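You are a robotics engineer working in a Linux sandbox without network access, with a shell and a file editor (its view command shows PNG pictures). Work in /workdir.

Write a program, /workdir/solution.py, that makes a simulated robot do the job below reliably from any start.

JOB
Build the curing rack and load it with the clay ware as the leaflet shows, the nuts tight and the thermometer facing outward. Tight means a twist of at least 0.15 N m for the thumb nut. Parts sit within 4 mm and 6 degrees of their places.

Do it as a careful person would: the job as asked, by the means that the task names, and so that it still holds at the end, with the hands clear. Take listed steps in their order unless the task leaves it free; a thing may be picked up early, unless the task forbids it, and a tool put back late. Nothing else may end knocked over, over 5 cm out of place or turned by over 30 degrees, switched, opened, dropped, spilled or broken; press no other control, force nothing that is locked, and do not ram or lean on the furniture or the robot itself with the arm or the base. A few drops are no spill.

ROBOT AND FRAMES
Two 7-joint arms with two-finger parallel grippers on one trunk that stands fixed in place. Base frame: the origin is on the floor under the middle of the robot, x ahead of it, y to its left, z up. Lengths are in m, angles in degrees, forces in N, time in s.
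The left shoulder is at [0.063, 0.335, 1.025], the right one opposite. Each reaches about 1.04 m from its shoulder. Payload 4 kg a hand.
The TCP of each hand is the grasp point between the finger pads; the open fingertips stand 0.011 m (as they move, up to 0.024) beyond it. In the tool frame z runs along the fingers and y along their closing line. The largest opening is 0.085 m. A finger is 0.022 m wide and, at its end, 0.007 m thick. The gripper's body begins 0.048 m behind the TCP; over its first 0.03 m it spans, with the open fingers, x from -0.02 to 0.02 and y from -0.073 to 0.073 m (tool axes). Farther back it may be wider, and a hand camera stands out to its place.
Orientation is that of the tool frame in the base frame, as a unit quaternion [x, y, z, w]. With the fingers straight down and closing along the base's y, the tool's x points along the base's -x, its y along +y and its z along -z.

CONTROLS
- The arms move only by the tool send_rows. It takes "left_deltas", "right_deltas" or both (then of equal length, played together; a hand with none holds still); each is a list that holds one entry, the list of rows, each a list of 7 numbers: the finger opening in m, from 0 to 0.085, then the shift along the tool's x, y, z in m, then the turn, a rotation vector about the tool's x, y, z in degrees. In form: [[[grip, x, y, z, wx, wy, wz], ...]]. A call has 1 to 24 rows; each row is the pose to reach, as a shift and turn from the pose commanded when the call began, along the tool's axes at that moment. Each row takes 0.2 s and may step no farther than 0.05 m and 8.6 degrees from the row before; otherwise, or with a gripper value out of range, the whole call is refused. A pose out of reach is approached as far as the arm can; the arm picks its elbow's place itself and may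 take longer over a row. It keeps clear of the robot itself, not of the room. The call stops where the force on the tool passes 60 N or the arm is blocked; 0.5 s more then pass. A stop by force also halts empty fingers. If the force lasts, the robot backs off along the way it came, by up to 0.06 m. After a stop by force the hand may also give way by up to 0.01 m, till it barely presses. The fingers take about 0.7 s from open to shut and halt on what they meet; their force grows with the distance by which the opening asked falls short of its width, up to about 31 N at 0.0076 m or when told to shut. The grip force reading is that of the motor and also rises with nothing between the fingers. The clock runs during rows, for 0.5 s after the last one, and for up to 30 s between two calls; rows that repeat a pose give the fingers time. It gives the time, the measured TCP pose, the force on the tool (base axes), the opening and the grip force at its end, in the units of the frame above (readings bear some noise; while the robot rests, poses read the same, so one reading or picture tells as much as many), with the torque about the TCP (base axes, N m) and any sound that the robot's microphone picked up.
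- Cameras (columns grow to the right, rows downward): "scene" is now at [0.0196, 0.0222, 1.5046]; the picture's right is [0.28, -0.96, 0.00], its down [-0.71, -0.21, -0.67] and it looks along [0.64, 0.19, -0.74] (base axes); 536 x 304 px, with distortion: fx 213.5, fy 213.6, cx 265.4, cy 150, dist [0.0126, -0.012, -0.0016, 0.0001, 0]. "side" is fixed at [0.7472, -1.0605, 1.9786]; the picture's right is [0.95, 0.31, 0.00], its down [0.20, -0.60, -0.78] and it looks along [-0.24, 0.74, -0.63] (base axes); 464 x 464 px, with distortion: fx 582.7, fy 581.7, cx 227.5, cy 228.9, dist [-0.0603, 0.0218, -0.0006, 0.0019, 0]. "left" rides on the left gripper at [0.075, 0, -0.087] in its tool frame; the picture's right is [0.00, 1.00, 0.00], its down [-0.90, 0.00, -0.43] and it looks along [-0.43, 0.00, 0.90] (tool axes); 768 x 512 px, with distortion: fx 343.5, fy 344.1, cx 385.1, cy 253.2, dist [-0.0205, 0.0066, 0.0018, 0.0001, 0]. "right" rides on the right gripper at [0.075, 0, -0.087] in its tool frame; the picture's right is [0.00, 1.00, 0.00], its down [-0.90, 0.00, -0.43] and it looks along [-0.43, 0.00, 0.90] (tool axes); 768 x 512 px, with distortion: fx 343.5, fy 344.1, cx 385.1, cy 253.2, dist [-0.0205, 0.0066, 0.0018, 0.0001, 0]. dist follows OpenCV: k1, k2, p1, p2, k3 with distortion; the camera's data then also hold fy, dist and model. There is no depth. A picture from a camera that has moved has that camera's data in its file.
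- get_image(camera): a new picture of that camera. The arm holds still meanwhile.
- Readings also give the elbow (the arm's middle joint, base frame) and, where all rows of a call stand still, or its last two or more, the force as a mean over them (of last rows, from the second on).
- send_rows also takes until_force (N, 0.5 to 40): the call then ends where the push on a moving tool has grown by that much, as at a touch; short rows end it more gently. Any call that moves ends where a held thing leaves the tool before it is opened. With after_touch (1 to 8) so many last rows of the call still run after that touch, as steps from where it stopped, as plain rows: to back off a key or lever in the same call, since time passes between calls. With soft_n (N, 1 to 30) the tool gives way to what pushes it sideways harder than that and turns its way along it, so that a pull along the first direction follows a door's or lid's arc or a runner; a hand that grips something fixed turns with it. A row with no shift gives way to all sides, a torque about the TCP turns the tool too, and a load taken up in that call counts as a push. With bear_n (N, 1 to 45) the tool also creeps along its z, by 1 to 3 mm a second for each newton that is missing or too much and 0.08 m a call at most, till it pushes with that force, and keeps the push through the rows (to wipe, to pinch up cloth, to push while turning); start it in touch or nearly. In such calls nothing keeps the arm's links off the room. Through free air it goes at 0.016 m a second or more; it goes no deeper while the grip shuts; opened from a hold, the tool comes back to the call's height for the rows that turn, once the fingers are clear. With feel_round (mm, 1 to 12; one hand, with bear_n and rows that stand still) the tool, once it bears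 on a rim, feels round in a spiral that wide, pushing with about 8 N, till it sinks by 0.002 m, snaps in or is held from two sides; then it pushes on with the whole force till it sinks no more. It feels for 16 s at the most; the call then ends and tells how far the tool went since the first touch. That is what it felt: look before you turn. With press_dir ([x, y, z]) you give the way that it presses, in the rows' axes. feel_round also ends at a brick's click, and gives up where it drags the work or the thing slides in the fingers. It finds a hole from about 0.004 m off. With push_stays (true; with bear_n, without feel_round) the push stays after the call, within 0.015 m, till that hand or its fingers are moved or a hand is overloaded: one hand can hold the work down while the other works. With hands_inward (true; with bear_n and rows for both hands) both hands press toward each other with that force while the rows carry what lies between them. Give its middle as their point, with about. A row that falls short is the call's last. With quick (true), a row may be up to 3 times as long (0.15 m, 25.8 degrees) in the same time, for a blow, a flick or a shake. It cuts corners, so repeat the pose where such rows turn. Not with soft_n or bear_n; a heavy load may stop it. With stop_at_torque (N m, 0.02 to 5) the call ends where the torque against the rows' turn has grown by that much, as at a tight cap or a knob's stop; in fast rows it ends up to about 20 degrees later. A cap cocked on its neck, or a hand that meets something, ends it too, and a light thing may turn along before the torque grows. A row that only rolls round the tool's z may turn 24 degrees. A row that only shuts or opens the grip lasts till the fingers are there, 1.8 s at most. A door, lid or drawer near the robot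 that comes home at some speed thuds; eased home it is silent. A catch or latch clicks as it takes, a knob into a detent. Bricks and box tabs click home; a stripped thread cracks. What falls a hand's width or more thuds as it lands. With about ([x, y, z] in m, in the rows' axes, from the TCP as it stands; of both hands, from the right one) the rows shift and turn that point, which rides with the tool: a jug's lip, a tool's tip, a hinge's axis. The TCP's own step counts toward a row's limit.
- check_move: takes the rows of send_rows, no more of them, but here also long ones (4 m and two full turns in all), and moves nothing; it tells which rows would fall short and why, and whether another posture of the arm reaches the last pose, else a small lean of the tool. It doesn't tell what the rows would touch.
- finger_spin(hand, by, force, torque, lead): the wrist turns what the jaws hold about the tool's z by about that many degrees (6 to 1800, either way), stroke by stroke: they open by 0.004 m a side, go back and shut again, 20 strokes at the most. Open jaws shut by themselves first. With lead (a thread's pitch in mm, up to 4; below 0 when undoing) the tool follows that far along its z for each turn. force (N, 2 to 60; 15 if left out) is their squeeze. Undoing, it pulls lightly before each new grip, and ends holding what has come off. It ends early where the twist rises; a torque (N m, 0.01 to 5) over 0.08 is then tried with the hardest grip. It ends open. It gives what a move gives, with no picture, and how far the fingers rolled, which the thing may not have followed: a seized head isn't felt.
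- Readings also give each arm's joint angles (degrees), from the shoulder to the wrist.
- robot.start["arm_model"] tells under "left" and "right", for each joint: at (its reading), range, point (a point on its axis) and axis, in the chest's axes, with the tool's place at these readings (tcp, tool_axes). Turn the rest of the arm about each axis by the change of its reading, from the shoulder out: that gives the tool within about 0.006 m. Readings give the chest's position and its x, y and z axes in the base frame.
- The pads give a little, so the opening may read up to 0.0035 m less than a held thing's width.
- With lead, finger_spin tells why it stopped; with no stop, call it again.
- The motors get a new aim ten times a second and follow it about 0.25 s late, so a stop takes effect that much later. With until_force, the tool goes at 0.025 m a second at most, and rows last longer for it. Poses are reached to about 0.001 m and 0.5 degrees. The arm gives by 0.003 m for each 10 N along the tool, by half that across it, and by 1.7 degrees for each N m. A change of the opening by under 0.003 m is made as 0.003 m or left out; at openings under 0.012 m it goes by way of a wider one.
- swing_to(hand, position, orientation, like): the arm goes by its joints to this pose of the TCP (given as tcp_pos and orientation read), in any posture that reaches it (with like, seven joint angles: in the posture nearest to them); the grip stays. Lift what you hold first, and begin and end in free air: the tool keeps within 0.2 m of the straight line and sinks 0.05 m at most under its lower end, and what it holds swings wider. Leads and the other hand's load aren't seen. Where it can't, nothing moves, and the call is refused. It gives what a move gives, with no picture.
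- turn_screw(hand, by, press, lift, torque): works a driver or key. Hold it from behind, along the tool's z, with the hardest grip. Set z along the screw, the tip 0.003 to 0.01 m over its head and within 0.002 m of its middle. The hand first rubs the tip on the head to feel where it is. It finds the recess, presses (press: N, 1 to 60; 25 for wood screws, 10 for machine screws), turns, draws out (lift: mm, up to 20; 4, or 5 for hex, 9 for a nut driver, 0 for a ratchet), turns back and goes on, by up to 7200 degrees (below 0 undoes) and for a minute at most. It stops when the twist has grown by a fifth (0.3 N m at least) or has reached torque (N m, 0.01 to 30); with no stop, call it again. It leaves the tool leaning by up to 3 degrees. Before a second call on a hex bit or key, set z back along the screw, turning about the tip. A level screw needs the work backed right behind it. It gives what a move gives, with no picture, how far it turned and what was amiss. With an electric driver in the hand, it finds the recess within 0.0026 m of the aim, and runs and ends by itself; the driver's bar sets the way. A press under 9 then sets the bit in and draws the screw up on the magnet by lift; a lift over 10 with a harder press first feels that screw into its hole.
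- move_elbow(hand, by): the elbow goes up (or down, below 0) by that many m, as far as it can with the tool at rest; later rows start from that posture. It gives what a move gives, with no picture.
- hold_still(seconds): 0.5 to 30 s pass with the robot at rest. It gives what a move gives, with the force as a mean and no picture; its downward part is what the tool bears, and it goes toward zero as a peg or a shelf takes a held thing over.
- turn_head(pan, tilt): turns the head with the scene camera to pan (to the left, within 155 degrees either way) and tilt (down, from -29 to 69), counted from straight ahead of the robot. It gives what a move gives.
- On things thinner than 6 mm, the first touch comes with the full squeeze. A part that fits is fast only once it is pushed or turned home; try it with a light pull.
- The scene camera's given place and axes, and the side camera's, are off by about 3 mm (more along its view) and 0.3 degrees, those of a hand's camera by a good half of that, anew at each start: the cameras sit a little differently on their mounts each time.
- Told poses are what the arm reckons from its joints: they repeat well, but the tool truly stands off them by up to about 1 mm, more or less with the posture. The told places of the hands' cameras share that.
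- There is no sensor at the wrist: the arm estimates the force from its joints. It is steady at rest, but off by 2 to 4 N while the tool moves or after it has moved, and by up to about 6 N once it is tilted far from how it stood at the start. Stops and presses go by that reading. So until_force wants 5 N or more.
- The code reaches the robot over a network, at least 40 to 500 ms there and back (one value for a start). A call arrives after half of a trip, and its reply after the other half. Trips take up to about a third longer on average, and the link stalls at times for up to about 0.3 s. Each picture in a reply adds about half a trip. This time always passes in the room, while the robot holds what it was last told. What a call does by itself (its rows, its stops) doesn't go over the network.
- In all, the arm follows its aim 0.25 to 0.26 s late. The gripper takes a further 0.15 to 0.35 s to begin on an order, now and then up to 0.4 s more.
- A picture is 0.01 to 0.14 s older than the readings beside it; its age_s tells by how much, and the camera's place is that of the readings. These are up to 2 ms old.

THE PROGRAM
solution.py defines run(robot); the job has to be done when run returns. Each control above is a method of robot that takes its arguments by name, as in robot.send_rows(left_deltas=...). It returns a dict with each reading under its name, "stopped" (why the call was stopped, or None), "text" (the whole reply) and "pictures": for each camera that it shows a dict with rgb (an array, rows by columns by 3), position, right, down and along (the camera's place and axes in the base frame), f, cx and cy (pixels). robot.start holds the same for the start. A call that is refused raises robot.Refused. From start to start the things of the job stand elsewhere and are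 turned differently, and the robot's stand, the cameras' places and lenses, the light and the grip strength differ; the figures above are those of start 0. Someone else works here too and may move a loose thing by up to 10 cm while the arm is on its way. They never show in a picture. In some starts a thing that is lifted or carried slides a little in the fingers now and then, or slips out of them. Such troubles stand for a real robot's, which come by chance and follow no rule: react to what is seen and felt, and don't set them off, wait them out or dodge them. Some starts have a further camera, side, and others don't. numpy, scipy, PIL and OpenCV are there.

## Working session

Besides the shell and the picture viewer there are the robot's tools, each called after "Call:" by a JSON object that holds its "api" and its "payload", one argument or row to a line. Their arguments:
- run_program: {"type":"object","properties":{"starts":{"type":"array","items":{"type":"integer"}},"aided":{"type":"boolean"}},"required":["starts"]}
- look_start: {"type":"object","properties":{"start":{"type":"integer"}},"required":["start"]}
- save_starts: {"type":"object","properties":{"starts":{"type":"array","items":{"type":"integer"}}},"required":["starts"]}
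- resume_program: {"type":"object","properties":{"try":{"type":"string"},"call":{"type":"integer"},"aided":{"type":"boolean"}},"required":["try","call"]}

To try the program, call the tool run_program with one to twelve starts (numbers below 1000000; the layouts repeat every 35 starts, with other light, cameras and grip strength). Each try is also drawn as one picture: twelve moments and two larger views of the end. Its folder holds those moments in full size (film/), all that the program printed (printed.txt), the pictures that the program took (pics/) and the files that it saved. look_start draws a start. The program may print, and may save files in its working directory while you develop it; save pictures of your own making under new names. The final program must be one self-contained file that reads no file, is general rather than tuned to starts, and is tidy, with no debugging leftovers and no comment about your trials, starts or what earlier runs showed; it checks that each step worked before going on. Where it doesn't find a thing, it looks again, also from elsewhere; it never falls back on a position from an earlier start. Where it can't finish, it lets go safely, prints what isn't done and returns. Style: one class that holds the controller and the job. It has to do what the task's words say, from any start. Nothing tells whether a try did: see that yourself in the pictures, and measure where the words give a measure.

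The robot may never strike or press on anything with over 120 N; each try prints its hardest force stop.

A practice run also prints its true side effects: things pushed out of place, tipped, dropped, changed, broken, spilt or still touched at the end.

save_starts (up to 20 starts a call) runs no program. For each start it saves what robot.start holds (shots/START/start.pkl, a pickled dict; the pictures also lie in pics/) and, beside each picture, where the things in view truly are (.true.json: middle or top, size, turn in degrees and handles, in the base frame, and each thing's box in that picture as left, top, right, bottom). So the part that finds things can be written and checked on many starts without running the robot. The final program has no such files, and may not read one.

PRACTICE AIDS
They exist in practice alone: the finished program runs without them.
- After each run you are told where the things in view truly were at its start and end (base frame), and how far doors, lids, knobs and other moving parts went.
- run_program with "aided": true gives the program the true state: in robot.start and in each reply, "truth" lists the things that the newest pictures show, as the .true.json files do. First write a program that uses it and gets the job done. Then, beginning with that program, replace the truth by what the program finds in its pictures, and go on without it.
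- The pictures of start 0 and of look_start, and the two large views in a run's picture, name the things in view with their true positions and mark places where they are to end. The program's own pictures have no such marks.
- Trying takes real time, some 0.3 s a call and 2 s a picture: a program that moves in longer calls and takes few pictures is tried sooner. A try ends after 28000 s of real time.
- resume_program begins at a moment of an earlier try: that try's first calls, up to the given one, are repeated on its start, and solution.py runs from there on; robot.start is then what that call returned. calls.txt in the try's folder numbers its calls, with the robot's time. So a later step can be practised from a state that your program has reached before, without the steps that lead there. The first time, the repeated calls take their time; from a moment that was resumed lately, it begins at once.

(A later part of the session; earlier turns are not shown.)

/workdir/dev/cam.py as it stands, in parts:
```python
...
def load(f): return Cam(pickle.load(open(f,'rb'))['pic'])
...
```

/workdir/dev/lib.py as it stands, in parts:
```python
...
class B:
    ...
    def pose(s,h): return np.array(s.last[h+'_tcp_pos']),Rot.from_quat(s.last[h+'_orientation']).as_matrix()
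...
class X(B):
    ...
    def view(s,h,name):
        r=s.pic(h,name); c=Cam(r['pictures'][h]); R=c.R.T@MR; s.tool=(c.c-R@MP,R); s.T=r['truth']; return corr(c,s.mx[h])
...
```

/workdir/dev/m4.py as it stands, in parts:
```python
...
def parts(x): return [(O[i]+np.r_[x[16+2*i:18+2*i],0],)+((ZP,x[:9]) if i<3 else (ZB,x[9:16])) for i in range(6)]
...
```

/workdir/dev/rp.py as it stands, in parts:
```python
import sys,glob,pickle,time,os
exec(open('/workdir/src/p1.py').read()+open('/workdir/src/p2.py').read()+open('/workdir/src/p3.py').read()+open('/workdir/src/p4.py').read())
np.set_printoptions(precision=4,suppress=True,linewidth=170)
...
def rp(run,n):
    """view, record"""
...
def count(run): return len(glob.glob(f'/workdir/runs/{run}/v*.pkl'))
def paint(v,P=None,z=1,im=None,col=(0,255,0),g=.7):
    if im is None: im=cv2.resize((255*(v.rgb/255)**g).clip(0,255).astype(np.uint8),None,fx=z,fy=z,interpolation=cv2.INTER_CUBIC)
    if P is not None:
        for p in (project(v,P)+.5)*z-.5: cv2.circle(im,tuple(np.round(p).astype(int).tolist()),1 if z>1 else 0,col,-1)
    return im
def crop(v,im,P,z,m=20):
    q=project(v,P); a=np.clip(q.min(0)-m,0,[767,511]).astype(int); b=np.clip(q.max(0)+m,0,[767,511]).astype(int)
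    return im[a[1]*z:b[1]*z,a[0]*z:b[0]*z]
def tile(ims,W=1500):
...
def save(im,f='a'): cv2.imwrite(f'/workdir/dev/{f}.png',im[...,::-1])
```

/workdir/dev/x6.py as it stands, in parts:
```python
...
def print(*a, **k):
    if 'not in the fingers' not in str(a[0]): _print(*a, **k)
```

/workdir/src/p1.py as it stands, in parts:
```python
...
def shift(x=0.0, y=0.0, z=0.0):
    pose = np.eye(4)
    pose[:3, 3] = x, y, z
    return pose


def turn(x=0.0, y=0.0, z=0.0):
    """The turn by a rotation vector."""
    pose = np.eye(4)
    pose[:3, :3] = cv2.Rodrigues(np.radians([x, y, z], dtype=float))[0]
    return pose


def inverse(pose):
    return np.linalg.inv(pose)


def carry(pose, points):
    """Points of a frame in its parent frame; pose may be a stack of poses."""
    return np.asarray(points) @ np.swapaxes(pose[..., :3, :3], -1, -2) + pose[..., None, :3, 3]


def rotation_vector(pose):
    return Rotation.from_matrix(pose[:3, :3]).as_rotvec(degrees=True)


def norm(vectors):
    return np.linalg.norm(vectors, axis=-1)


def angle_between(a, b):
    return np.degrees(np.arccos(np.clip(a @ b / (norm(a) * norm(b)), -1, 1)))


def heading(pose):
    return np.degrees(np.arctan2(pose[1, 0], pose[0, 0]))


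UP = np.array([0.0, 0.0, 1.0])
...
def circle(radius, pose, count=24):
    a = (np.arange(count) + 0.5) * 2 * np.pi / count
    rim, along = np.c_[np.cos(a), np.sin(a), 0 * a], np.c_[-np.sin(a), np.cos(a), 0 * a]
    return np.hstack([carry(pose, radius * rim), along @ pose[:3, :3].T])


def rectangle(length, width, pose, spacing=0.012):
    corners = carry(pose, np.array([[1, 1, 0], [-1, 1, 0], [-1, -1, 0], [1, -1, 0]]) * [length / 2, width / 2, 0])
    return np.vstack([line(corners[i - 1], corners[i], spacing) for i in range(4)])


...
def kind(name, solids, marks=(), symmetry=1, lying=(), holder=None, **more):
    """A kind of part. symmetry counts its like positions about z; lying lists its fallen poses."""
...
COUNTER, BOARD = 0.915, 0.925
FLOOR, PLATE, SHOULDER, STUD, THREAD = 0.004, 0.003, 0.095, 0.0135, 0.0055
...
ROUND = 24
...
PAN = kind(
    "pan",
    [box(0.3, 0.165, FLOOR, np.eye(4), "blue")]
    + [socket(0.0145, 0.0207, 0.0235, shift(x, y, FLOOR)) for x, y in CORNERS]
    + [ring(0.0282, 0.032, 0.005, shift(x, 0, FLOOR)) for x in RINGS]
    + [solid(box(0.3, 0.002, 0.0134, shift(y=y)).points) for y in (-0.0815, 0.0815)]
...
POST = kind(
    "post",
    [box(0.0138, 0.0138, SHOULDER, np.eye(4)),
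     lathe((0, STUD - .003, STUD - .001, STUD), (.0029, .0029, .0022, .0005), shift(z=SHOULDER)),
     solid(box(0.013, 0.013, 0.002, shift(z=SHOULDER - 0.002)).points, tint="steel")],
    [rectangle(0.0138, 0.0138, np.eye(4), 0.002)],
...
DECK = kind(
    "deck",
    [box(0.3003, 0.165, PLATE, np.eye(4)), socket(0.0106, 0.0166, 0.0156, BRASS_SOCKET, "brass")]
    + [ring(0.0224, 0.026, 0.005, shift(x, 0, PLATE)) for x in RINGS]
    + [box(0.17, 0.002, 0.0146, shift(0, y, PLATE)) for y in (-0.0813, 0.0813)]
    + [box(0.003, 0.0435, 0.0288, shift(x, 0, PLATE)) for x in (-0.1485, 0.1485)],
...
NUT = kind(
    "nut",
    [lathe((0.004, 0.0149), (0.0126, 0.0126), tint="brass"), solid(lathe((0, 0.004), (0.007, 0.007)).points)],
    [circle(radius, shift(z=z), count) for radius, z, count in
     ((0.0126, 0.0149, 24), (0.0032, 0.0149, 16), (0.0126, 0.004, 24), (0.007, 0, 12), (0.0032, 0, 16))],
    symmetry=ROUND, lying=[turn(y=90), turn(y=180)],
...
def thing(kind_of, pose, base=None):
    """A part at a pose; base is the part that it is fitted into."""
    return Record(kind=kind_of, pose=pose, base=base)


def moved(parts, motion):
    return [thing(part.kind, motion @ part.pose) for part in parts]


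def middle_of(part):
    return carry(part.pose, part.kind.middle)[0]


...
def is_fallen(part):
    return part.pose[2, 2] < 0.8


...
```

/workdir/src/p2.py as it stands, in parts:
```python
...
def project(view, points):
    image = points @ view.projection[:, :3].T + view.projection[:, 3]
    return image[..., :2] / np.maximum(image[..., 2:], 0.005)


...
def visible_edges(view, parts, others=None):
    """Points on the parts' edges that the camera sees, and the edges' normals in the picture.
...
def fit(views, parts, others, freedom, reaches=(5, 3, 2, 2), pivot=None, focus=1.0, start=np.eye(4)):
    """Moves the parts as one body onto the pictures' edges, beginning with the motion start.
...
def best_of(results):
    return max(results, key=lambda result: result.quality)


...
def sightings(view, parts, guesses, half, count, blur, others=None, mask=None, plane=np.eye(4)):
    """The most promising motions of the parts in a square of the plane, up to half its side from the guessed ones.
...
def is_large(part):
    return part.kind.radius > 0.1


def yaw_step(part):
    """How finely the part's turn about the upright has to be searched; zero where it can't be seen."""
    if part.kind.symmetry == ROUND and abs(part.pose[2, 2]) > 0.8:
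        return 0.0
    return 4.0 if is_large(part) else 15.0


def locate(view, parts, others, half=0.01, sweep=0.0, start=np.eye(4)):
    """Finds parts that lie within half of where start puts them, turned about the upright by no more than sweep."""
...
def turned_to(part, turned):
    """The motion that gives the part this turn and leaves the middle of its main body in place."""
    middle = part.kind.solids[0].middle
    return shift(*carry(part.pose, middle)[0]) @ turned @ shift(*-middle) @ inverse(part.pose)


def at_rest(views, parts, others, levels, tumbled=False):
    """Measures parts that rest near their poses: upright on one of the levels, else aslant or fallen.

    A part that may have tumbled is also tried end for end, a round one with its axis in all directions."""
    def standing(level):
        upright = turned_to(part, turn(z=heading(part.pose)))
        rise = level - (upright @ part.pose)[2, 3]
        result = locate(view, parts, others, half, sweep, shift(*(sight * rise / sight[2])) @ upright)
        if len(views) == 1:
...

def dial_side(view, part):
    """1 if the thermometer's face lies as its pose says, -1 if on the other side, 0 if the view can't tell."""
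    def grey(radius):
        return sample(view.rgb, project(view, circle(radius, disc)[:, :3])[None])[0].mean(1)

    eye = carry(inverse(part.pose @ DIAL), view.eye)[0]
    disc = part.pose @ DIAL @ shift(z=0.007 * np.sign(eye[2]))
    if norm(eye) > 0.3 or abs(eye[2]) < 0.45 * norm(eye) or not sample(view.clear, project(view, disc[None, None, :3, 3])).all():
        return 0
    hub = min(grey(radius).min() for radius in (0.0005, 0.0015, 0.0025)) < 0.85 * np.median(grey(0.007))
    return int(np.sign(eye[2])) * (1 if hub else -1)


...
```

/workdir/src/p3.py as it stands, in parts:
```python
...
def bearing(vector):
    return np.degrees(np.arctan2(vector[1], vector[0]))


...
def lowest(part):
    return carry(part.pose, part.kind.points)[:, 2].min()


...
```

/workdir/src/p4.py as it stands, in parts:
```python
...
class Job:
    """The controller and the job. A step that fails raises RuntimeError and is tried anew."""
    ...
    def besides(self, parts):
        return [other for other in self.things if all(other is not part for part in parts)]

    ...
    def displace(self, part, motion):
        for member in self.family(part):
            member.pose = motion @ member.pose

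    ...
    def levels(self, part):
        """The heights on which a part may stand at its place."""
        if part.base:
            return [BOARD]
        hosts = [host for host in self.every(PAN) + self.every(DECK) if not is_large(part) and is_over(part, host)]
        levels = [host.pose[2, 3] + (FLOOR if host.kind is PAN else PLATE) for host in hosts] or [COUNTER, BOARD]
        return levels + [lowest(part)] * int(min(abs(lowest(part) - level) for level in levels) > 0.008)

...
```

View /workdir/dev/a.png

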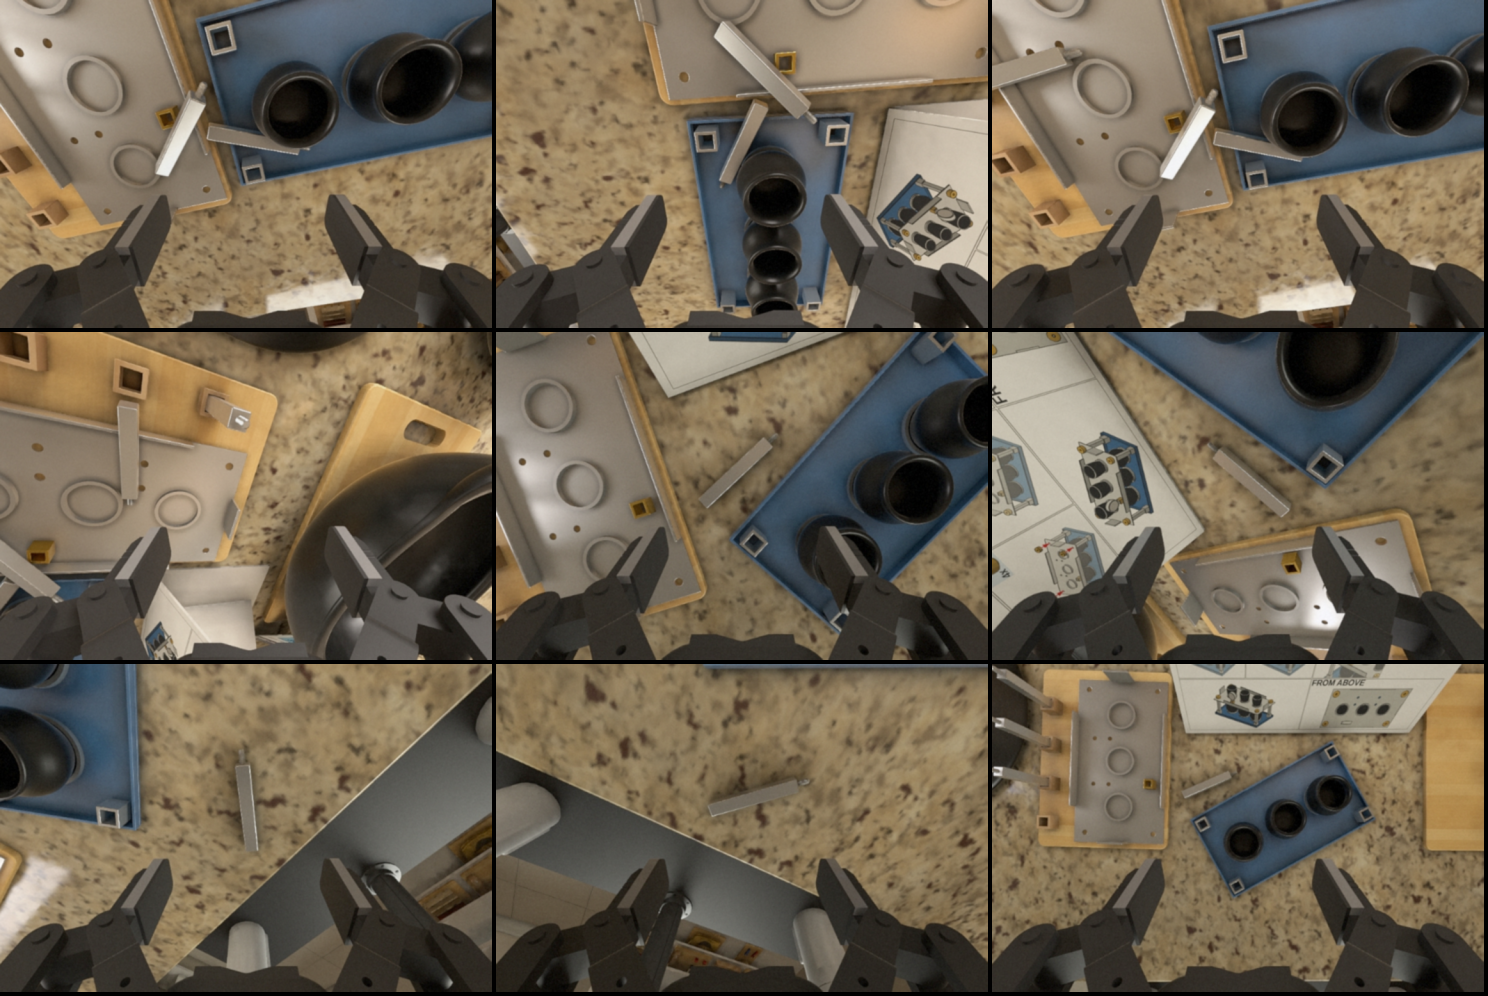

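```bash
cd /workdir/dev; export OMP_NUM_THREADS=1 OPENBLAS_NUM_THREADS=1; cat > q2.py <<'E'
from rp import *
for run in ('036_start3','036_start20'):
    L=[]
    for n in range(1,count(run)+1):
        d=pickle.load(open(f'/workdir/runs/{run}/v{n:03d}.pkl','rb'))
        p=np.array(d['pic']['position'])
        if p[2]>1.28 and d['camera']!='scene': L.append((n,d['camera'],p))
    G=[]
    for n,c,p in L:
        for g in G:
            if g[0]==c and norm(g[1]-p)<0.03: g[2].append(n); break
        else: G.append((c,p,[n]))
    print(run,[(g[0],g[1].round(2).tolist(),g[2]) for g in G if len(g[2])>1])
E
python3 q2.py; awk '/DROP post/{c++} c>=2' ../runs/036_start20/log.txt | grep -E "DROP|candid" | cut -c1-110 | head -40
```

```text
036_start3 [('left', [0.35, 0.05, 1.33], [66, 86, 214, 233]), ('left', [0.35, 0.3, 1.33], [70, 155]), ('left', [0.6, 0.05, 1.33], [74, 83, 215]), ('left', [0.6, 0.3, 1.33], [75, 152, 207]), ('left', [0.43, 0.21, 1.33], [115, 163]), ('left', [0.6, 0.55, 1.33], [156, 206]), ('left', [0.46, 0.12, 1.33], [212, 225]), ('left', [0.5, 0.13, 1.33], [220, 223])]
036_start20 [('left', [0.42, 0.12, 1.33], [2, 130]), ('right', [0.6, -0.21, 1.33], [36, 186, 212]), ('left', [0.35, 0.05, 1.33], [131, 137, 174, 201, 215]), ('left', [0.49, 0.22, 1.33], [169, 198]), ('left', [0.35, 0.3, 1.33], [172, 199, 221]), ('left', [0.6, 0.3, 1.33], [173, 200, 222]), ('left', [0.6, 0.05, 1.33], [178, 218]), ('left', [0.35, 0.55, 1.33], [180, 223]), ('left', [0.6, 0.55, 1.33], [184, 224]), ('right', [0.35, -0.2, 1.33], [185, 209]), ('right', [0.35, -0.45, 1.33], [187, 219]), ('right', [0.6, -0.45, 1.33], [188, 220])]
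  831.6 c430    DROP post [0.596 0.315 1.033]
  838.8 c434   candidates v126 1.03post(0.5007,0.1471,0.9319 y-159.4 t90.0) 0.83post(0.6461,-0.1172,0.9319 y71
  858.5 c442     candidates v130 0.92post(0.5557,0.1163,0.9319 y-57.8 t90.0) 0.84post(0.6462,-0.1325,0.9793 y7
  862.9 c444     candidates v131 1.19post(0.5515,0.1129,0.9319 y-59.9 t90.0) 1.06post(0.5934,-0.1323,0.9319 y2
  895.0 c457     candidates v136 1.00post(0.4490,0.0558,0.9319 y-63.3 t90.0) 0.97post(0.4861,0.2530,0.9792 y-1
  902.9 c461     candidates v137 1.18post(0.5898,-0.1248,0.9318 y23.3 t90.0) 1.15post(0.3194,0.0123,0.9318 y13
 1130.8 c579    DROP post [0.596 0.274 1.034]
 1139.0 c583   candidates v169 1.19post(0.4429,0.3969,0.9319 y178.3 t90.0) 0.91post(0.4977,0.1482,0.9319 y-155
 1159.8 c593   candidates v172 0.97post(0.2085,0.6808,0.9793 y22.2 t0.0) 0.93post(0.4648,0.1070,0.9319 y25.9 t
 1166.5 c597   candidates v173 1.00post(0.6443,-0.1063,0.9320 y-137.8 t90.0) 0.92post(0.6210,-0.0668,0.9319 y-
 1174.6 c601   candidates v174 1.21post(0.5898,-0.1248,0.9318 y25.0 t90.0) 1.17post(0.5514,0.1126,0.9319 y-59.
 1200.6 c613   candidates v178 1.10post(0.5010,0.1426,0.9319 y-157.4 t90.0) 0.96post(0.5911,0.2014,0.9319 y45.
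 1213.5 c619   candidates v180 1.18post(0.2308,0.4642,0.9318 y-90.3 t90.0) 1.11post(0.5962,0.2034,0.9319 y25.0
 1241.4 c633   candidates v184 1.01post(0.7227,0.7768,0.9319 y136.2 t90.0) 0.99post(0.6049,0.5587,0.9792 y40.0
 1253.1 c638   candidates v185 0.86post(0.5488,-0.1000,0.9319 y109.6 t90.0) 0.84post(0.2405,0.1875,0.9320 y-90
 1259.8 c642   candidates v186 1.03post(0.5949,-0.1292,0.9319 y23.4 t90.0) 0.89post(0.5270,0.1938,0.9319 y112.
 1267.9 c646   candidates v187 0.78post(0.5344,-0.0405,0.9319 y23.4 t90.0) 0.76post(0.5224,-0.1097,0.9793 y57.
 1274.3 c650   candidates v188 0.93post(0.5932,-0.1411,0.9319 y27.6 t90.0) 0.92post(0.5197,-0.1119,0.9319 y-69
 1335.8 c685    DROP post [0.581 0.256 1.032]
 1343.5 c689   candidates v198 1.00post(0.4412,0.3585,0.9320 y176.8 t90.0) 0.80post(0.6707,0.0593,0.9319 y26.1
 1347.8 c691   candidates v199 0.92post(0.2037,-0.1006,0.9319 y-133.2 t90.0) 0.90post(0.2089,0.6813,0.9792 y21
 1354.3 c695   candidates v200 1.08post(0.6448,-0.1071,0.9319 y-137.3 t90.0) 0.94post(0.5627,0.0473,0.9319 y-1
 1362.0 c699   candidates v201 1.17post(0.5511,0.1126,0.9319 y-58.5 t90.0) 1.16post(0.5894,-0.1241,0.9318 y23.
 1401.0 c718     candidates v206 1.18post(0.4356,-0.3105,0.9319 y179.3 t90.0) 0.97post(0.4862,0.2339,0.9793 y-
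 1424.6 c728     candidates v209 1.15post(0.1814,0.2024,0.9319 y-164.1 t90.0) 0.84post(0.2327,0.1158,0.9319 y8
 1456.9 c744     candidates v212 1.07post(0.5967,-0.1317,0.9319 y22.4 t90.0) 0.96post(0.6964,-0.1525,0.9319 y-
 1478.8 c755     candidates v215 1.19post(0.5509,0.1121,0.9319 y-56.3 t90.0) 0.98post(0.4376,0.0494,0.9319 y-6
 1494.6 c763     candidates v218 0.95post(0.5006,0.1433,0.9319 y-157.1 t90.0) 0.90post(0.6413,-0.1035,0.9319 y
 1508.3 c770     candidates v219 1.05post(0.2406,-0.1498,0.9319 y90.2 t90.0) 0.79post(0.5763,-0.1509,0.9793 y6
 1514.5 c774     candidates v220 1.00post(0.6523,-0.0120,0.9319 y161.6 t90.0) 0.85post(0.4523,-0.1026,0.9319 y
 1526.6 c781     candidates v221 0.90post(0.2090,0.6809,0.9793 y21.7 t0.0) 0.90post(0.4660,0.1048,0.9319 y27.2
 1533.4 c785     candidates v222 1.01post(0.6446,-0.1071,0.9319 y-138.1 t90.0) 0.90post(0.5625,0.0454,0.9319 y
 1541.5 c789     candidates v223 1.05post(0.5951,0.2049,0.9319 y29.0 t90.0) 1.00post(0.6173,0.1574,0.9320 y24.
 1547.9 c793     candidates v224 0.95post(0.7254,0.7791,0.9319 y135.5 t90.0) 0.93post(0.5380,0.5467,0.9319 y-1
```

```bash
cd /workdir/dev; export OMP_NUM_THREADS=1 OPENBLAS_NUM_THREADS=1; cat > q3.py <<'E'
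from rp import *
def change(view,old):
    plane=lambda v: (v.projection@shift(z=BOARD))[:,[0,1,3]]
    H=plane(view)@inverse(plane(old))
    was=cv2.warpPerspective(old.rgb,H,view.rgb.shape[1::-1],borderMode=cv2.BORDER_REPLICATE)
    a,b=(np.log(cv2.GaussianBlur(x,(0,0),1.0)+10) for x in (view.rgb,was))
    d=a-b; d-=np.median(d[::4,::4],axis=(0,1))
    return d
ims=[]
for run,a,b in [('036_start20',2,130),('036_start20',173,200),('036_start3',75,152),('036_start20',172,199)]:
    v,d=rp(run,b); o,e=rp(run,a)
    print((inverse(o.tool)@v.tool)[:3,3],rotation_vector(inverse(o.tool)@v.tool))
    D=change(v,o)
    ims+=[paint(v,g=.8),np.repeat((norm(D)/0.5*255).clip(0,255).astype(np.uint8)[...,None],3,2)]
save(tile([cv2.resize(i,None,fx=.75,fy=.75,interpolation=cv2.INTER_AREA) for i in ims],1200))
E
python3 q3.py
```

```text
[-0.0015 -0.0259 -0.0006] [ 0.0037  0.3267 -0.0353]
[-0.      0.0008 -0.0011] [0.4184 0.0626 0.3205]
[-0.0003 -0.0009 -0.0003] [-0.0383  0.0403  0.1467]
[ 0.0009 -0.0005 -0.0002] [-0.0373  0.0688  0.0583]
```

View /workdir/dev/a.png

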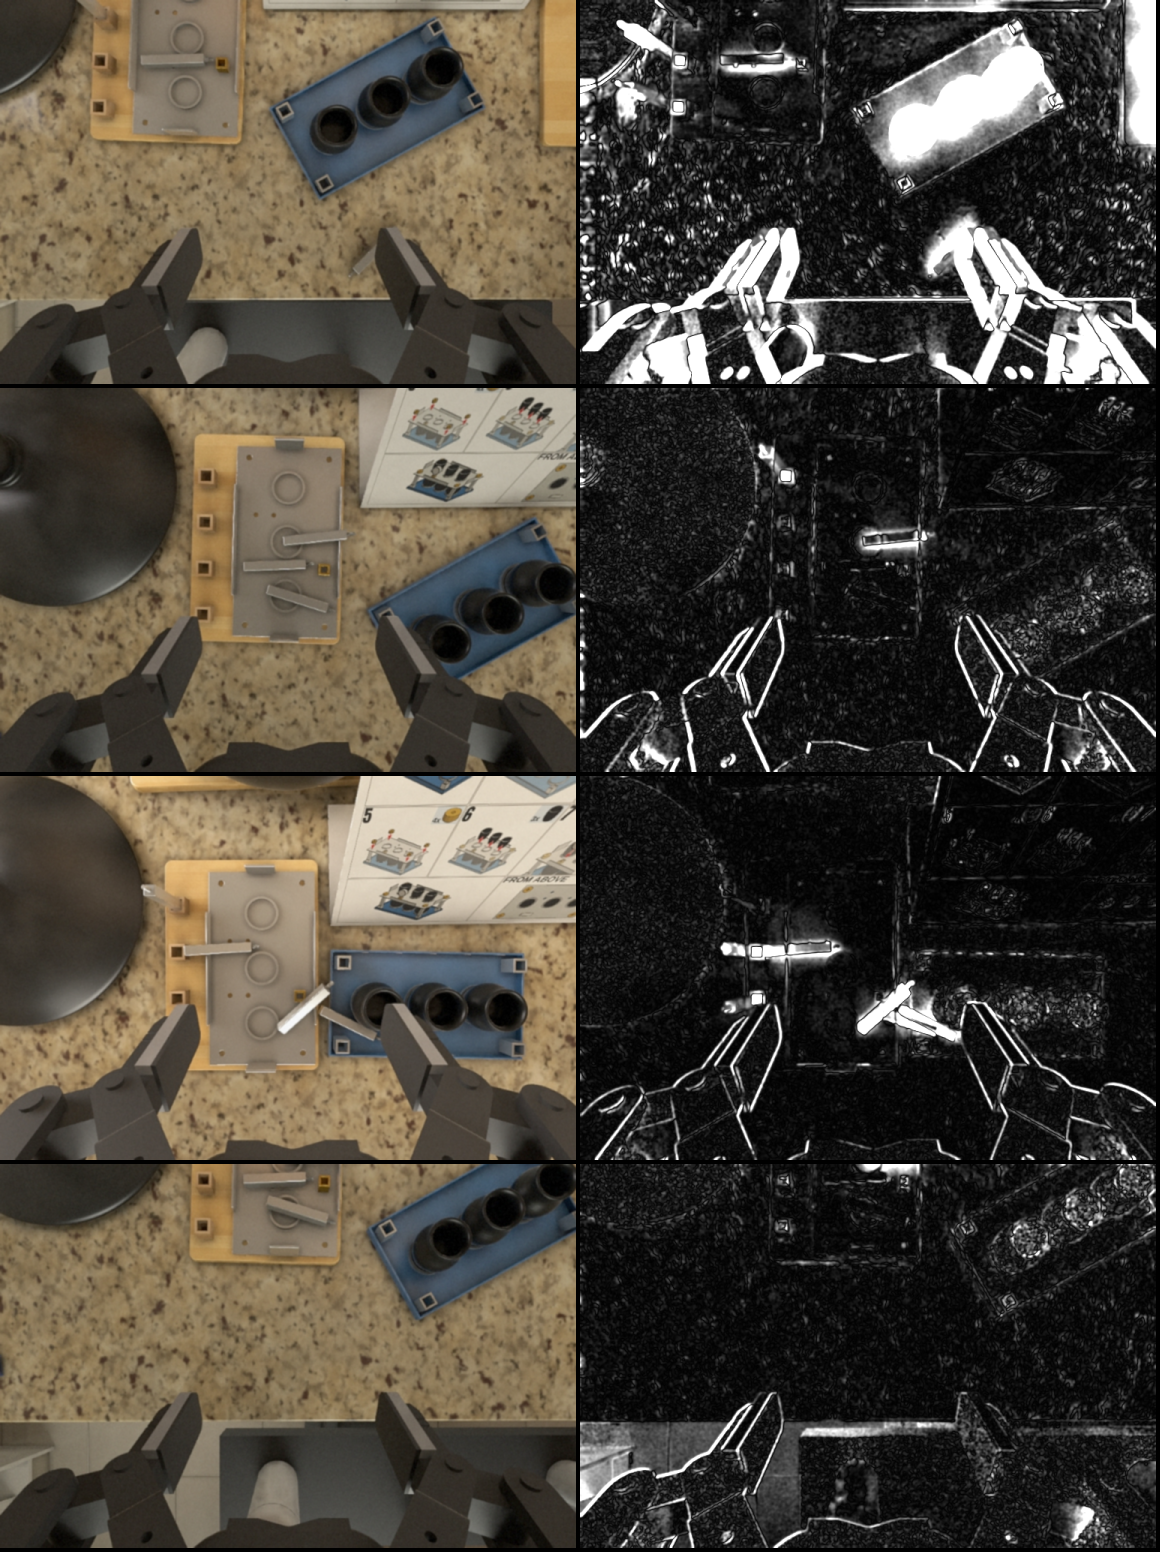

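```bash
cd /workdir; cp -r src src_v7; cd dev; export OMP_NUM_THREADS=1 OPENBLAS_NUM_THREADS=1; cat > q4.py <<'E'
from rp import *
# views in which a fallen post is seen
for run in ('036_start3','036_start20'):
    S={}
    for n in range(1,count(run)+1):
        d=pickle.load(open(f'/workdir/runs/{run}/v{n:03d}.pkl','rb'))
        if d['camera']=='scene' or d['load']: continue
        p=np.array(d['pic']['position']); al=np.array(d['pic']['along'])
        for t in d['truth']:
            if t['name']=='square post' and t['tilt']>30:
                c=np.array(t['centre'])
                if angle_between(c-p,al)<33: S.setdefault((tuple(c.round(3).tolist()),t['tilt'],t['yaw']),[]).append(f"{n}{'^' if p[2]>1.28 else ''}")
    for k,v in S.items(): print(run,k,' '.join(v[:14]),len(v))
E
python3 q4.py
```

```text
036_start3 ((0.513, 0.235, 0.941), 110, 90.0) 60^ 61 62 63 64 65 66^ 67 70^ 71 72 73 74^ 75^ 45
036_start3 ((0.508, 0.205, 0.932), 98, 89.0) 115^ 116 117 118 119 120 121 122 123 124 125 126 127 128 36
036_start3 ((0.539, 0.276, 0.949), 77, -131.0) 115^ 116 117 118 119 120 121 122 123 124 125 126 127 128 36
036_start3 ((0.625, 0.398, 0.944), 104, 90.0) 148^ 151 152^ 156^ 157 158 159 7
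036_start3 ((0.417, -0.038, 0.931), 96, 89.0) 163^ 1
036_start3 ((0.435, 0.03, 0.949), 77, -123.0) 163^ 165 2
036_start3 ((0.508, 0.151, 0.943), 102, 96.0) 163^ 164 165 166 167 168 6
036_start3 ((0.459, -0.165, 0.931), 96, 106.0) 174 186 2
036_start3 ((0.454, -0.089, 0.949), 77, -102.0) 174 186 202 210 212^ 213 214^ 215^ 217 220^ 223^ 225^ 227 228 32
036_start3 ((0.481, 0.05, 0.943), 102, 116.0) 174 209 210 212^ 214^ 215^ 216 217 218 219 220^ 221 223^ 225^ 22
036_start3 ((0.459, -0.165, 0.931), 96, 110.0) 202 213 214^ 215^ 228 230^ 233^ 234 235 236 237 238 239 240 23
036_start20 ((0.616, 0.139, 0.922), 90, 145.0) 50^ 52 53 54 55 56 6
036_start20 ((0.329, 0.0, 0.922), 90, 135.0) 58 59 60 61 62 63 6
036_start20 ((0.33, 0.001, 0.922), 90, 135.0) 65 66 67 68 100 101 102 103 104 144 145 146 147 156 18
036_start20 ((0.321, 0.011, 0.922), 90, -45.0) 70 71 72 73 74 93 94 95 96 97 98 121 122 128 22
036_start20 ((0.329, 0.001, 0.922), 90, 135.0) 76 77 78 79 116 117 118 119 8
036_start20 ((0.321, 0.01, 0.922), 90, -45.0) 81 82 83 84 85 86 106 107 108 109 110 111 112 113 15
036_start20 ((0.33, 0.0, 0.922), 90, 135.0) 88 89 90 91 4
036_start20 ((0.619, 0.316, 0.935), 90, -178.0) 126^ 136^ 166 169^ 171 173^ 181 184^ 198^ 200^ 222^ 224^ 12
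036_start20 ((0.32, 0.011, 0.922), 90, -45.0) 149 150 151 152 153 154 6
036_start20 ((0.566, 0.281, 0.94), 90, 162.0) 169^ 171 172^ 173^ 178^ 181 192 194 198^ 199^ 200^ 218^ 221^ 222^ 14
036_start20 ((0.66, 0.255, 0.945), 80, -176.0) 198^ 200^ 218^ 222^ 4
```

```bash
cd /workdir; python3 - <<'E'
s=open('src/p2.py').read()
a=s.index('def at_rest(views'); b=s.index('def dial_side')
new='''def resting(views, parts, others, turned, level, half):
    """Measures parts that rest on a level with about this turn, near the first view's line of sight."""
    part, start = parts[0], turned_to(parts[0], turned)
    sight, sweep = middle_of(part) - views[0].eye, yaw_step(thing(part.kind, turned))
    rise = level - lowest(thing(part.kind, start @ part.pose))
    result = locate(views[-1], parts, others, half, sweep, shift(*(sight * rise / sight[2])) @ start)
    if len(views) == 1:
        return result
    return fit(views, parts, others, [0.002, 0.002, 0.0007, 0, 0, sweep / 4], start=result.motion)


def leaning(views, parts, others, start, spread=8):
    """Measures parts in any attitude near the start. A nut's underside has faint edges, which is allowed for."""
    part = parts[0]
    result = fit(views, parts, others, [0.005, 0.005, 0.005, spread, spread, spread * (part.kind.symmetry != ROUND)],
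                 (6, 5, 4, 3, 2, 2), start @ part.pose @ shift(*part.kind.middle), start=start)
    eyes = carry(inverse(result.motion @ part.pose), [view.eye for view in views])
    result.quality += 0.18 * (part.kind is NUT) * np.mean(eyes[:, 2] < -0.2 * norm(eyes))
    return result


def toppled(views, part, others, levels, half, tumbled):
    """Measures a fallen post or thermometer: flat on one of the levels, else aslant as far as two views show it."""
    axis, middle = part.pose[:3, 2], middle_of(part)
    flats = [turn(z=bearing(axis) - bearing(pose[:3, 2])) @ turn(*rotation_vector(pose)) for pose in part.kind.lying]
    flat = max(flats, key=lambda one: one[:3, 1] @ part.pose[:3, 1])
    level = best_of(resting(views, [part], others, flat, one, half) for one in levels)
    starts = [np.eye(4), locate(views[-1], [part], others, half, yaw_step(part)).motion]
    if tumbled and len(views) > 1:
        plane = np.eye(4)
        plane[:3, :3] = np.linalg.qr(np.c_[middle - views[0].eye, axis, np.cross(axis, middle - views[0].eye)])[0]
        guesses = [turned_to(part, turn(*lean * plane[:3, 2]) @ turn(*rotation_vector(part.pose)) @ turn(z=roll))
                   for lean in range(-36, 37, 6) for roll in (0, 30, -30)]
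        starts += sightings(views[-1], [part], guesses, 0.03, 8, 1.5, others, plane=plane)
    aslant = best_of(leaning(views, [part], others, start) for start in starts)
    return aslant if aslant.quality > level.quality + (0.1 if len(views) > 1 else 0.2) else level


def at_rest(views, parts, others, levels, tumbled=False):
    """Measures parts that rest near their poses: upright on one of the levels, else aslant or fallen.

    A round part that may have tumbled is tried with its axis in all directions."""
    def lean(start, spread=8):
        return leaning(views, parts, others, start, spread)

    part, half = parts[0], 0.028 if tumbled and len(views) == 1 else 0.012
    if part.kind.holder and is_fallen(part):
        return toppled(views, part, others, levels, half, tumbled)
    starts = (np.eye(4), locate(views[-1], parts, others, half, yaw_step(part)).motion) if is_fallen(part) else ()
    fallen = [lean(start) for start in starts]
    if fallen and not tumbled:
        return best_of(fallen)
    upright = best_of(resting(views, parts, others, turn(z=heading(part.pose)), level, half) for level in levels)
    if part.kind.holder:
        return upright
    free = best_of(fallen or [lean(upright.motion), lean(np.eye(4))])
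    if tumbled and part.kind.symmetry == ROUND:
        rough = moved(parts, best_of([upright, free]).motion)[0]
        turns = [turn(z=yaw) @ turn(y=tilt) for tilt, step in zip(range(0, 181, 30), (360, 60, 36, 30, 36, 60, 360))
                 for yaw in range(0, 360, step)]
        free = best_of([free] + [lean(turned_to(rough, one) @ rough.pose @ inverse(part.pose), 12) for one in turns])
        free = best_of([free, lean(free.motion)])
    slant = np.radians(angle_between((free.motion @ part.pose)[:3, 2], UP)) * part.kind.radius
    plain = slant > (0.004 if len(views) > 1 or is_large(part) else 0.007)
    return free if plain and free.quality > upright.quality + 0.05 else upright


'''
s=s[:a]+new+s[b:]
open('src/p2.py','w').write(s)
E
cd dev; export OMP_NUM_THREADS=1 OPENBLAS_NUM_THREADS=1; cat > q5.py <<'E'
from rp import *
CASES=[('036_start3',(0.508, 0.205, 0.932),115,(116,117,118,119)),('036_start3',(0.539, 0.276, 0.949),148,(149,150,124,125)),('036_start3',(0.625, 0.398, 0.944),156,(157,158,151)),
('036_start3',(0.508, 0.151, 0.943),163,(164,165,166)),('036_start3',(0.454, -0.089, 0.949),212,(213,217,227)),('036_start3',(0.481, 0.05, 0.943),212,(216,217,218,219)),
('036_start20',(0.616, 0.139, 0.922),50,(52,53,54)),('036_start20',(0.619, 0.316, 0.935),173,(171,181,166)),('036_start20',(0.566, 0.281, 0.94),173,(171,181,192,194))]
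def world(run,n,c):
    v,d=rp(run,n); J=Job(Record(start={}))
    J.things=[p for p in d.parts if not (p.kind is POST and not p.base) and p.pose[2,3]>0.5]
    for t in d.true:
        if t.kind in (PAN,DECK):
            for p in J.things:
                if p.kind is t.kind and norm(p.pose[:3,3]-t.pose[:3,3])>0.01: J.displace(p,t.pose@inverse(p.pose))
    return v,d,J
def tell(p,c,d,r):
    t=min((t for t in d.truth if t['name']=='square post'),key=lambda t:norm(np.array(t['centre'])-c))
    e=(middle_of(p)-t['centre'])*1000; ax=p.pose[:3,2]
    return f"along{e@ax:5.1f} off{norm(e-ax*(e@ax)):4.1f} t{angle_between(ax,UP):4.0f}/{t['tilt']} q{r.quality:.2f}"
if __name__=='__main__':
  for run,c,o,closes in CASES:
    v,d,J=world(run,o,c); c=np.array(c)
    p=thing(POST,shift(0.5,0.2)); J.things.append(p)
    m=np.zeros(v.clear.shape,np.uint8); cv2.circle(m,tuple(project(v,c).round().astype(int).tolist()),14,1,-1)
    lying=shift(z=BOARD)@POST.lying[0]
    G=[shift(*c[:2])@turn(z=y)@shift(-0.054,0,0) for y in np.arange(0,360,22.5)]
    S=sightings(v,[thing(POST,lying)],G,0.05,10,1.5,mask=m)
    r=best_of(locate(v,[thing(POST,lying)],J.besides([p]),0.008,45,g) for g in S)
    p.pose=r.motion@lying; P0=p.pose
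    print(run,c,'find',tell(p,c,d,r))
    r=at_rest([v],[p],J.besides([p]),J.levels(p),True); P1=r.motion@P0; print('    one',tell(thing(POST,P1),c,d,r))
    for n in closes:
        w,e=rp(run,n); p.pose=P1; t0=time.time()
        r=at_rest([v,w],[p],J.besides([p]),J.levels(p),True); p.pose=r.motion@P1
        print('    two',n,tell(p,c,d,r),f"ang{angle_between(v.eye-c,w.eye-c):.0f} {time.time()-t0:.1f}s")
E
python3 q5.py
```

```text
036_start3 [0.508 0.205 0.932] find along -1.8 off 0.1 t  90/98 q1.48
    one along -3.6 off 7.6 t  90/98 q1.32
    two 116 along -1.1 off 1.8 t  97/98 q1.36 ang32 0.6s
    two 117 along -1.9 off 4.7 t 108/98 q1.50 ang26 0.6s
    two 118 along -1.6 off 0.5 t  99/98 q1.35 ang30 0.6s
    two 119 along -1.9 off 4.7 t 108/98 q1.50 ang26 0.6s
036_start3 [0.539 0.276 0.949] find along 23.4 off18.2 t  90/77 q1.12
    one along 48.0 off18.2 t  90/77 q1.55
    two 149 along 77.4 off14.0 t  92/77 q1.16 ang29 0.6s
    two 150 along 77.0 off10.0 t 107/77 q1.51 ang14 0.6s
    two 124 along 77.4 off10.9 t  96/77 q1.37 ang31 0.6s
    two 125 along 81.7 off 6.3 t 113/77 q1.53 ang5 0.6s
036_start3 [0.625 0.398 0.944] find along-11.3 off12.1 t  90/104 q1.31
    one along-11.5 off10.1 t  90/104 q1.24
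    two 157 along -2.0 off 0.5 t 102/104 q1.44 ang34 0.5s
    two 158 along  0.5 off 4.0 t 102/104 q1.32 ang7 0.5s
    two 151 along -1.5 off 0.5 t 105/104 q1.42 ang28 0.5s
036_start3 [0.508 0.151 0.943] find along-14.0 off11.5 t  90/102 q1.43
    one along-13.9 off 8.3 t  90/102 q1.40
    two 164 along-13.9 off 7.8 t  90/102 q1.23 ang40 0.5s
    two 165 along -2.5 off 1.6 t 102/102 q1.06 ang35 0.5s
    two 166 along-13.7 off 7.3 t  90/102 q1.28 ang44 0.5s
036_start3 [ 0.454 -0.089  0.949] find along  3.9 off19.4 t  90/77 q1.25
    one along  3.3 off17.5 t  90/77 q1.36
    two 213 along -3.4 off18.1 t  59/77 q1.35 ang38 0.5s
    two 217 along  6.2 off14.8 t  81/77 q1.05 ang29 0.5s
    two 227 along  3.3 off17.0 t  90/77 q1.11 ang19 0.5s
036_start3 [0.481 0.05  0.943] find along-13.1 off11.1 t  90/102 q1.49
    one along-13.0 off 8.0 t  90/102 q1.48
    two 216 along -0.1 off 1.1 t 102/102 q1.39 ang32 0.6s
    two 217 along-12.6 off 7.6 t  90/102 q1.17 ang29 0.6s
    two 218 along-15.8 off 8.9 t  90/102 q0.97 ang37 0.5s
    two 219 along  0.4 off 1.5 t 102/102 q1.40 ang55 0.6s
036_start20 [0.616 0.139 0.922] find along -0.8 off10.5 t  90/90 q1.16
    one along -1.7 off 1.2 t  90/90 q1.17
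    two 52 along 14.2 off 1.5 t  93/90 q1.48 ang12 0.6s
    two 53 along 14.1 off 2.2 t  89/90 q1.54 ang16 0.7s
    two 54 along 13.9 off 1.6 t  93/90 q1.39 ang24 0.7s
036_start20 [0.619 0.316 0.935] find along -0.7 off 3.0 t  90/90 q1.07
    one along -0.3 off 1.0 t  90/90 q1.09
    two 171 along -8.4 off28.0 t  71/90 q1.18 ang49 0.5s
    two 181 along  0.5 off 1.6 t  90/90 q1.26 ang33 0.5s
    two 166 along  0.0 off 0.9 t  90/90 q1.12 ang36 0.5s
036_start20 [0.566 0.281 0.94 ] find along -1.3 off 8.1 t  90/90 q1.01
    one along -1.1 off 5.9 t  90/90 q1.05
    two 171 along -0.8 off 1.5 t  90/90 q1.22 ang50 0.4s
    two 181 along -0.3 off 0.9 t  88/90 q1.12 ang33 0.5s
    two 192 along -1.6 off 5.2 t  90/90 q1.18 ang26 0.5s
    two 194 along -1.0 off 4.9 t  90/90 q1.15 ang30 0.5s
```

```bash
cd /workdir/dev; export OMP_NUM_THREADS=1 OPENBLAS_NUM_THREADS=1; cat > q6.py <<'E'
from rp import *
BAR=kind('bar',POST.solids[:1],[rectangle(0.0138, 0.0138, shift(z=z), 0.002) for z in (0,SHOULDER)])
ST=kind('stud',POST.solids[1:2])
FLIP=shift(z=SHOULDER)@turn(x=180)
ims=[]
for n in (52,53,54,55,58,59,60,61,62,65,66,67,70,71,72,73,76,77,78,166,171,181):
    v,d=rp('036_start20',n)
    t=min((t for t in d.truth if t['name']=='square post' and t['tilt']==90),key=lambda t:angle_between(np.array(t['centre'])-v.eye,np.array(d.pic['along'])))
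    best=None
    for s in (0,180):
        P=shift(*t['centre'])@turn(z=t['yaw']+s)@turn(y=90)@shift(*-POST.middle)
        r=fit([v],[thing(BAR,P)],[],[.002,.002,.0007,0,0,2],(4,3,2,2))
        r.P=r.motion@P; r.err=norm(carry(r.motion-np.eye(4),t['centre']))[0]
        if best is None or r.quality>best.quality: best=r
    out=[]
    for F in (np.eye(4),FLIP):
        a=fit([v],[thing(POST,best.P@F)],[],[.0005,.0005,.0005,0,0,.3],(2,)).quality
        p=thing(ST,best.P@F); pts,nor=visible_edges(v,[p],[thing(BAR,best.P)])
        b=fit([v],[p],[thing(BAR,best.P)],[.0003,.0003,.0003,0,0,0],(2,))
        out+=[a,b.quality,b.share]
    print(n,f"q{best.quality:.2f} e{best.err*1000:.1f} full {out[0]:.2f} {out[3]:.2f}  stud {out[1]:.2f} {out[4]:.2f} share {out[2]:.1f} {out[5]:.1f}")
    if n in (52,53,58,59,60,61,65,166):
        pts=visible_edges(v,[thing(POST,best.P)],[])[0]
        ims.append(crop(v,paint(v,None,3),pts,3,14))
save(tile(ims))
E
python3 q6.py
```

```text
52 q0.44 e1.3 full 0.43 0.38  stud 0.03 0.12 share 0.7 0.7
53 q0.29 e1.7 full 0.36 0.24  stud 0.00 0.13 share 0.0 0.8
54 q0.29 e1.1 full 0.28 0.23  stud 0.00 0.06 share 0.0 0.8
55 q0.25 e0.8 full 0.38 0.19  stud 0.55 0.00 share 0.8 0.0
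58 q1.12 e0.5 full 1.37 1.35  stud 1.10 0.00 share 0.8 0.0
59 q1.21 e0.8 full 1.42 1.44  stud 0.90 0.27 share 0.7 0.7
60 q0.99 e0.9 full 1.22 1.19  stud 0.77 0.00 share 0.8 0.0
61 q1.12 e1.1 full 1.33 1.36  stud 0.82 0.00 share 0.8 0.0
62 q1.32 e1.2 full 1.39 1.47  stud 0.79 0.31 share 0.6 0.8
65 q1.21 e1.1 full 1.40 1.42  stud 1.06 0.15 share 0.7 0.7
66 q1.14 e0.5 full 1.33 1.37  stud 0.00 -0.07 share 0.0 0.8
67 q1.28 e0.7 full 1.49 1.40  stud 0.00 -0.15 share 0.0 0.8
70 q1.03 e1.1 full 1.22 1.22  stud 0.60 0.22 share 0.6 0.7
71 q1.18 e0.6 full 1.37 1.44  stud 1.01 0.00 share 0.8 0.0
72 q0.89 e1.4 full 1.32 0.93  stud 0.88 0.00 share 0.8 0.0
73 q1.07 e0.8 full 1.26 1.33  stud 0.82 0.00 share 0.8 0.0
76 q1.22 e1.2 full 1.34 1.41  stud 0.92 0.26 share 0.7 0.6
77 q1.23 e0.7 full 1.36 1.38  stud 0.00 -0.06 share 0.0 0.8
78 q1.16 e0.6 full 1.57 1.34  stud 0.00 0.07 share 0.0 0.8
166 q0.15 e0.7 full 0.11 0.12  stud 0.00 -0.08 share 0.0 0.8
171 q0.27 e0.3 full 0.21 0.15  stud 0.00 -0.15 share 0.0 0.7
181 q0.25 e1.8 full 0.19 0.25  stud 0.01 0.00 share 0.8 0.0
```

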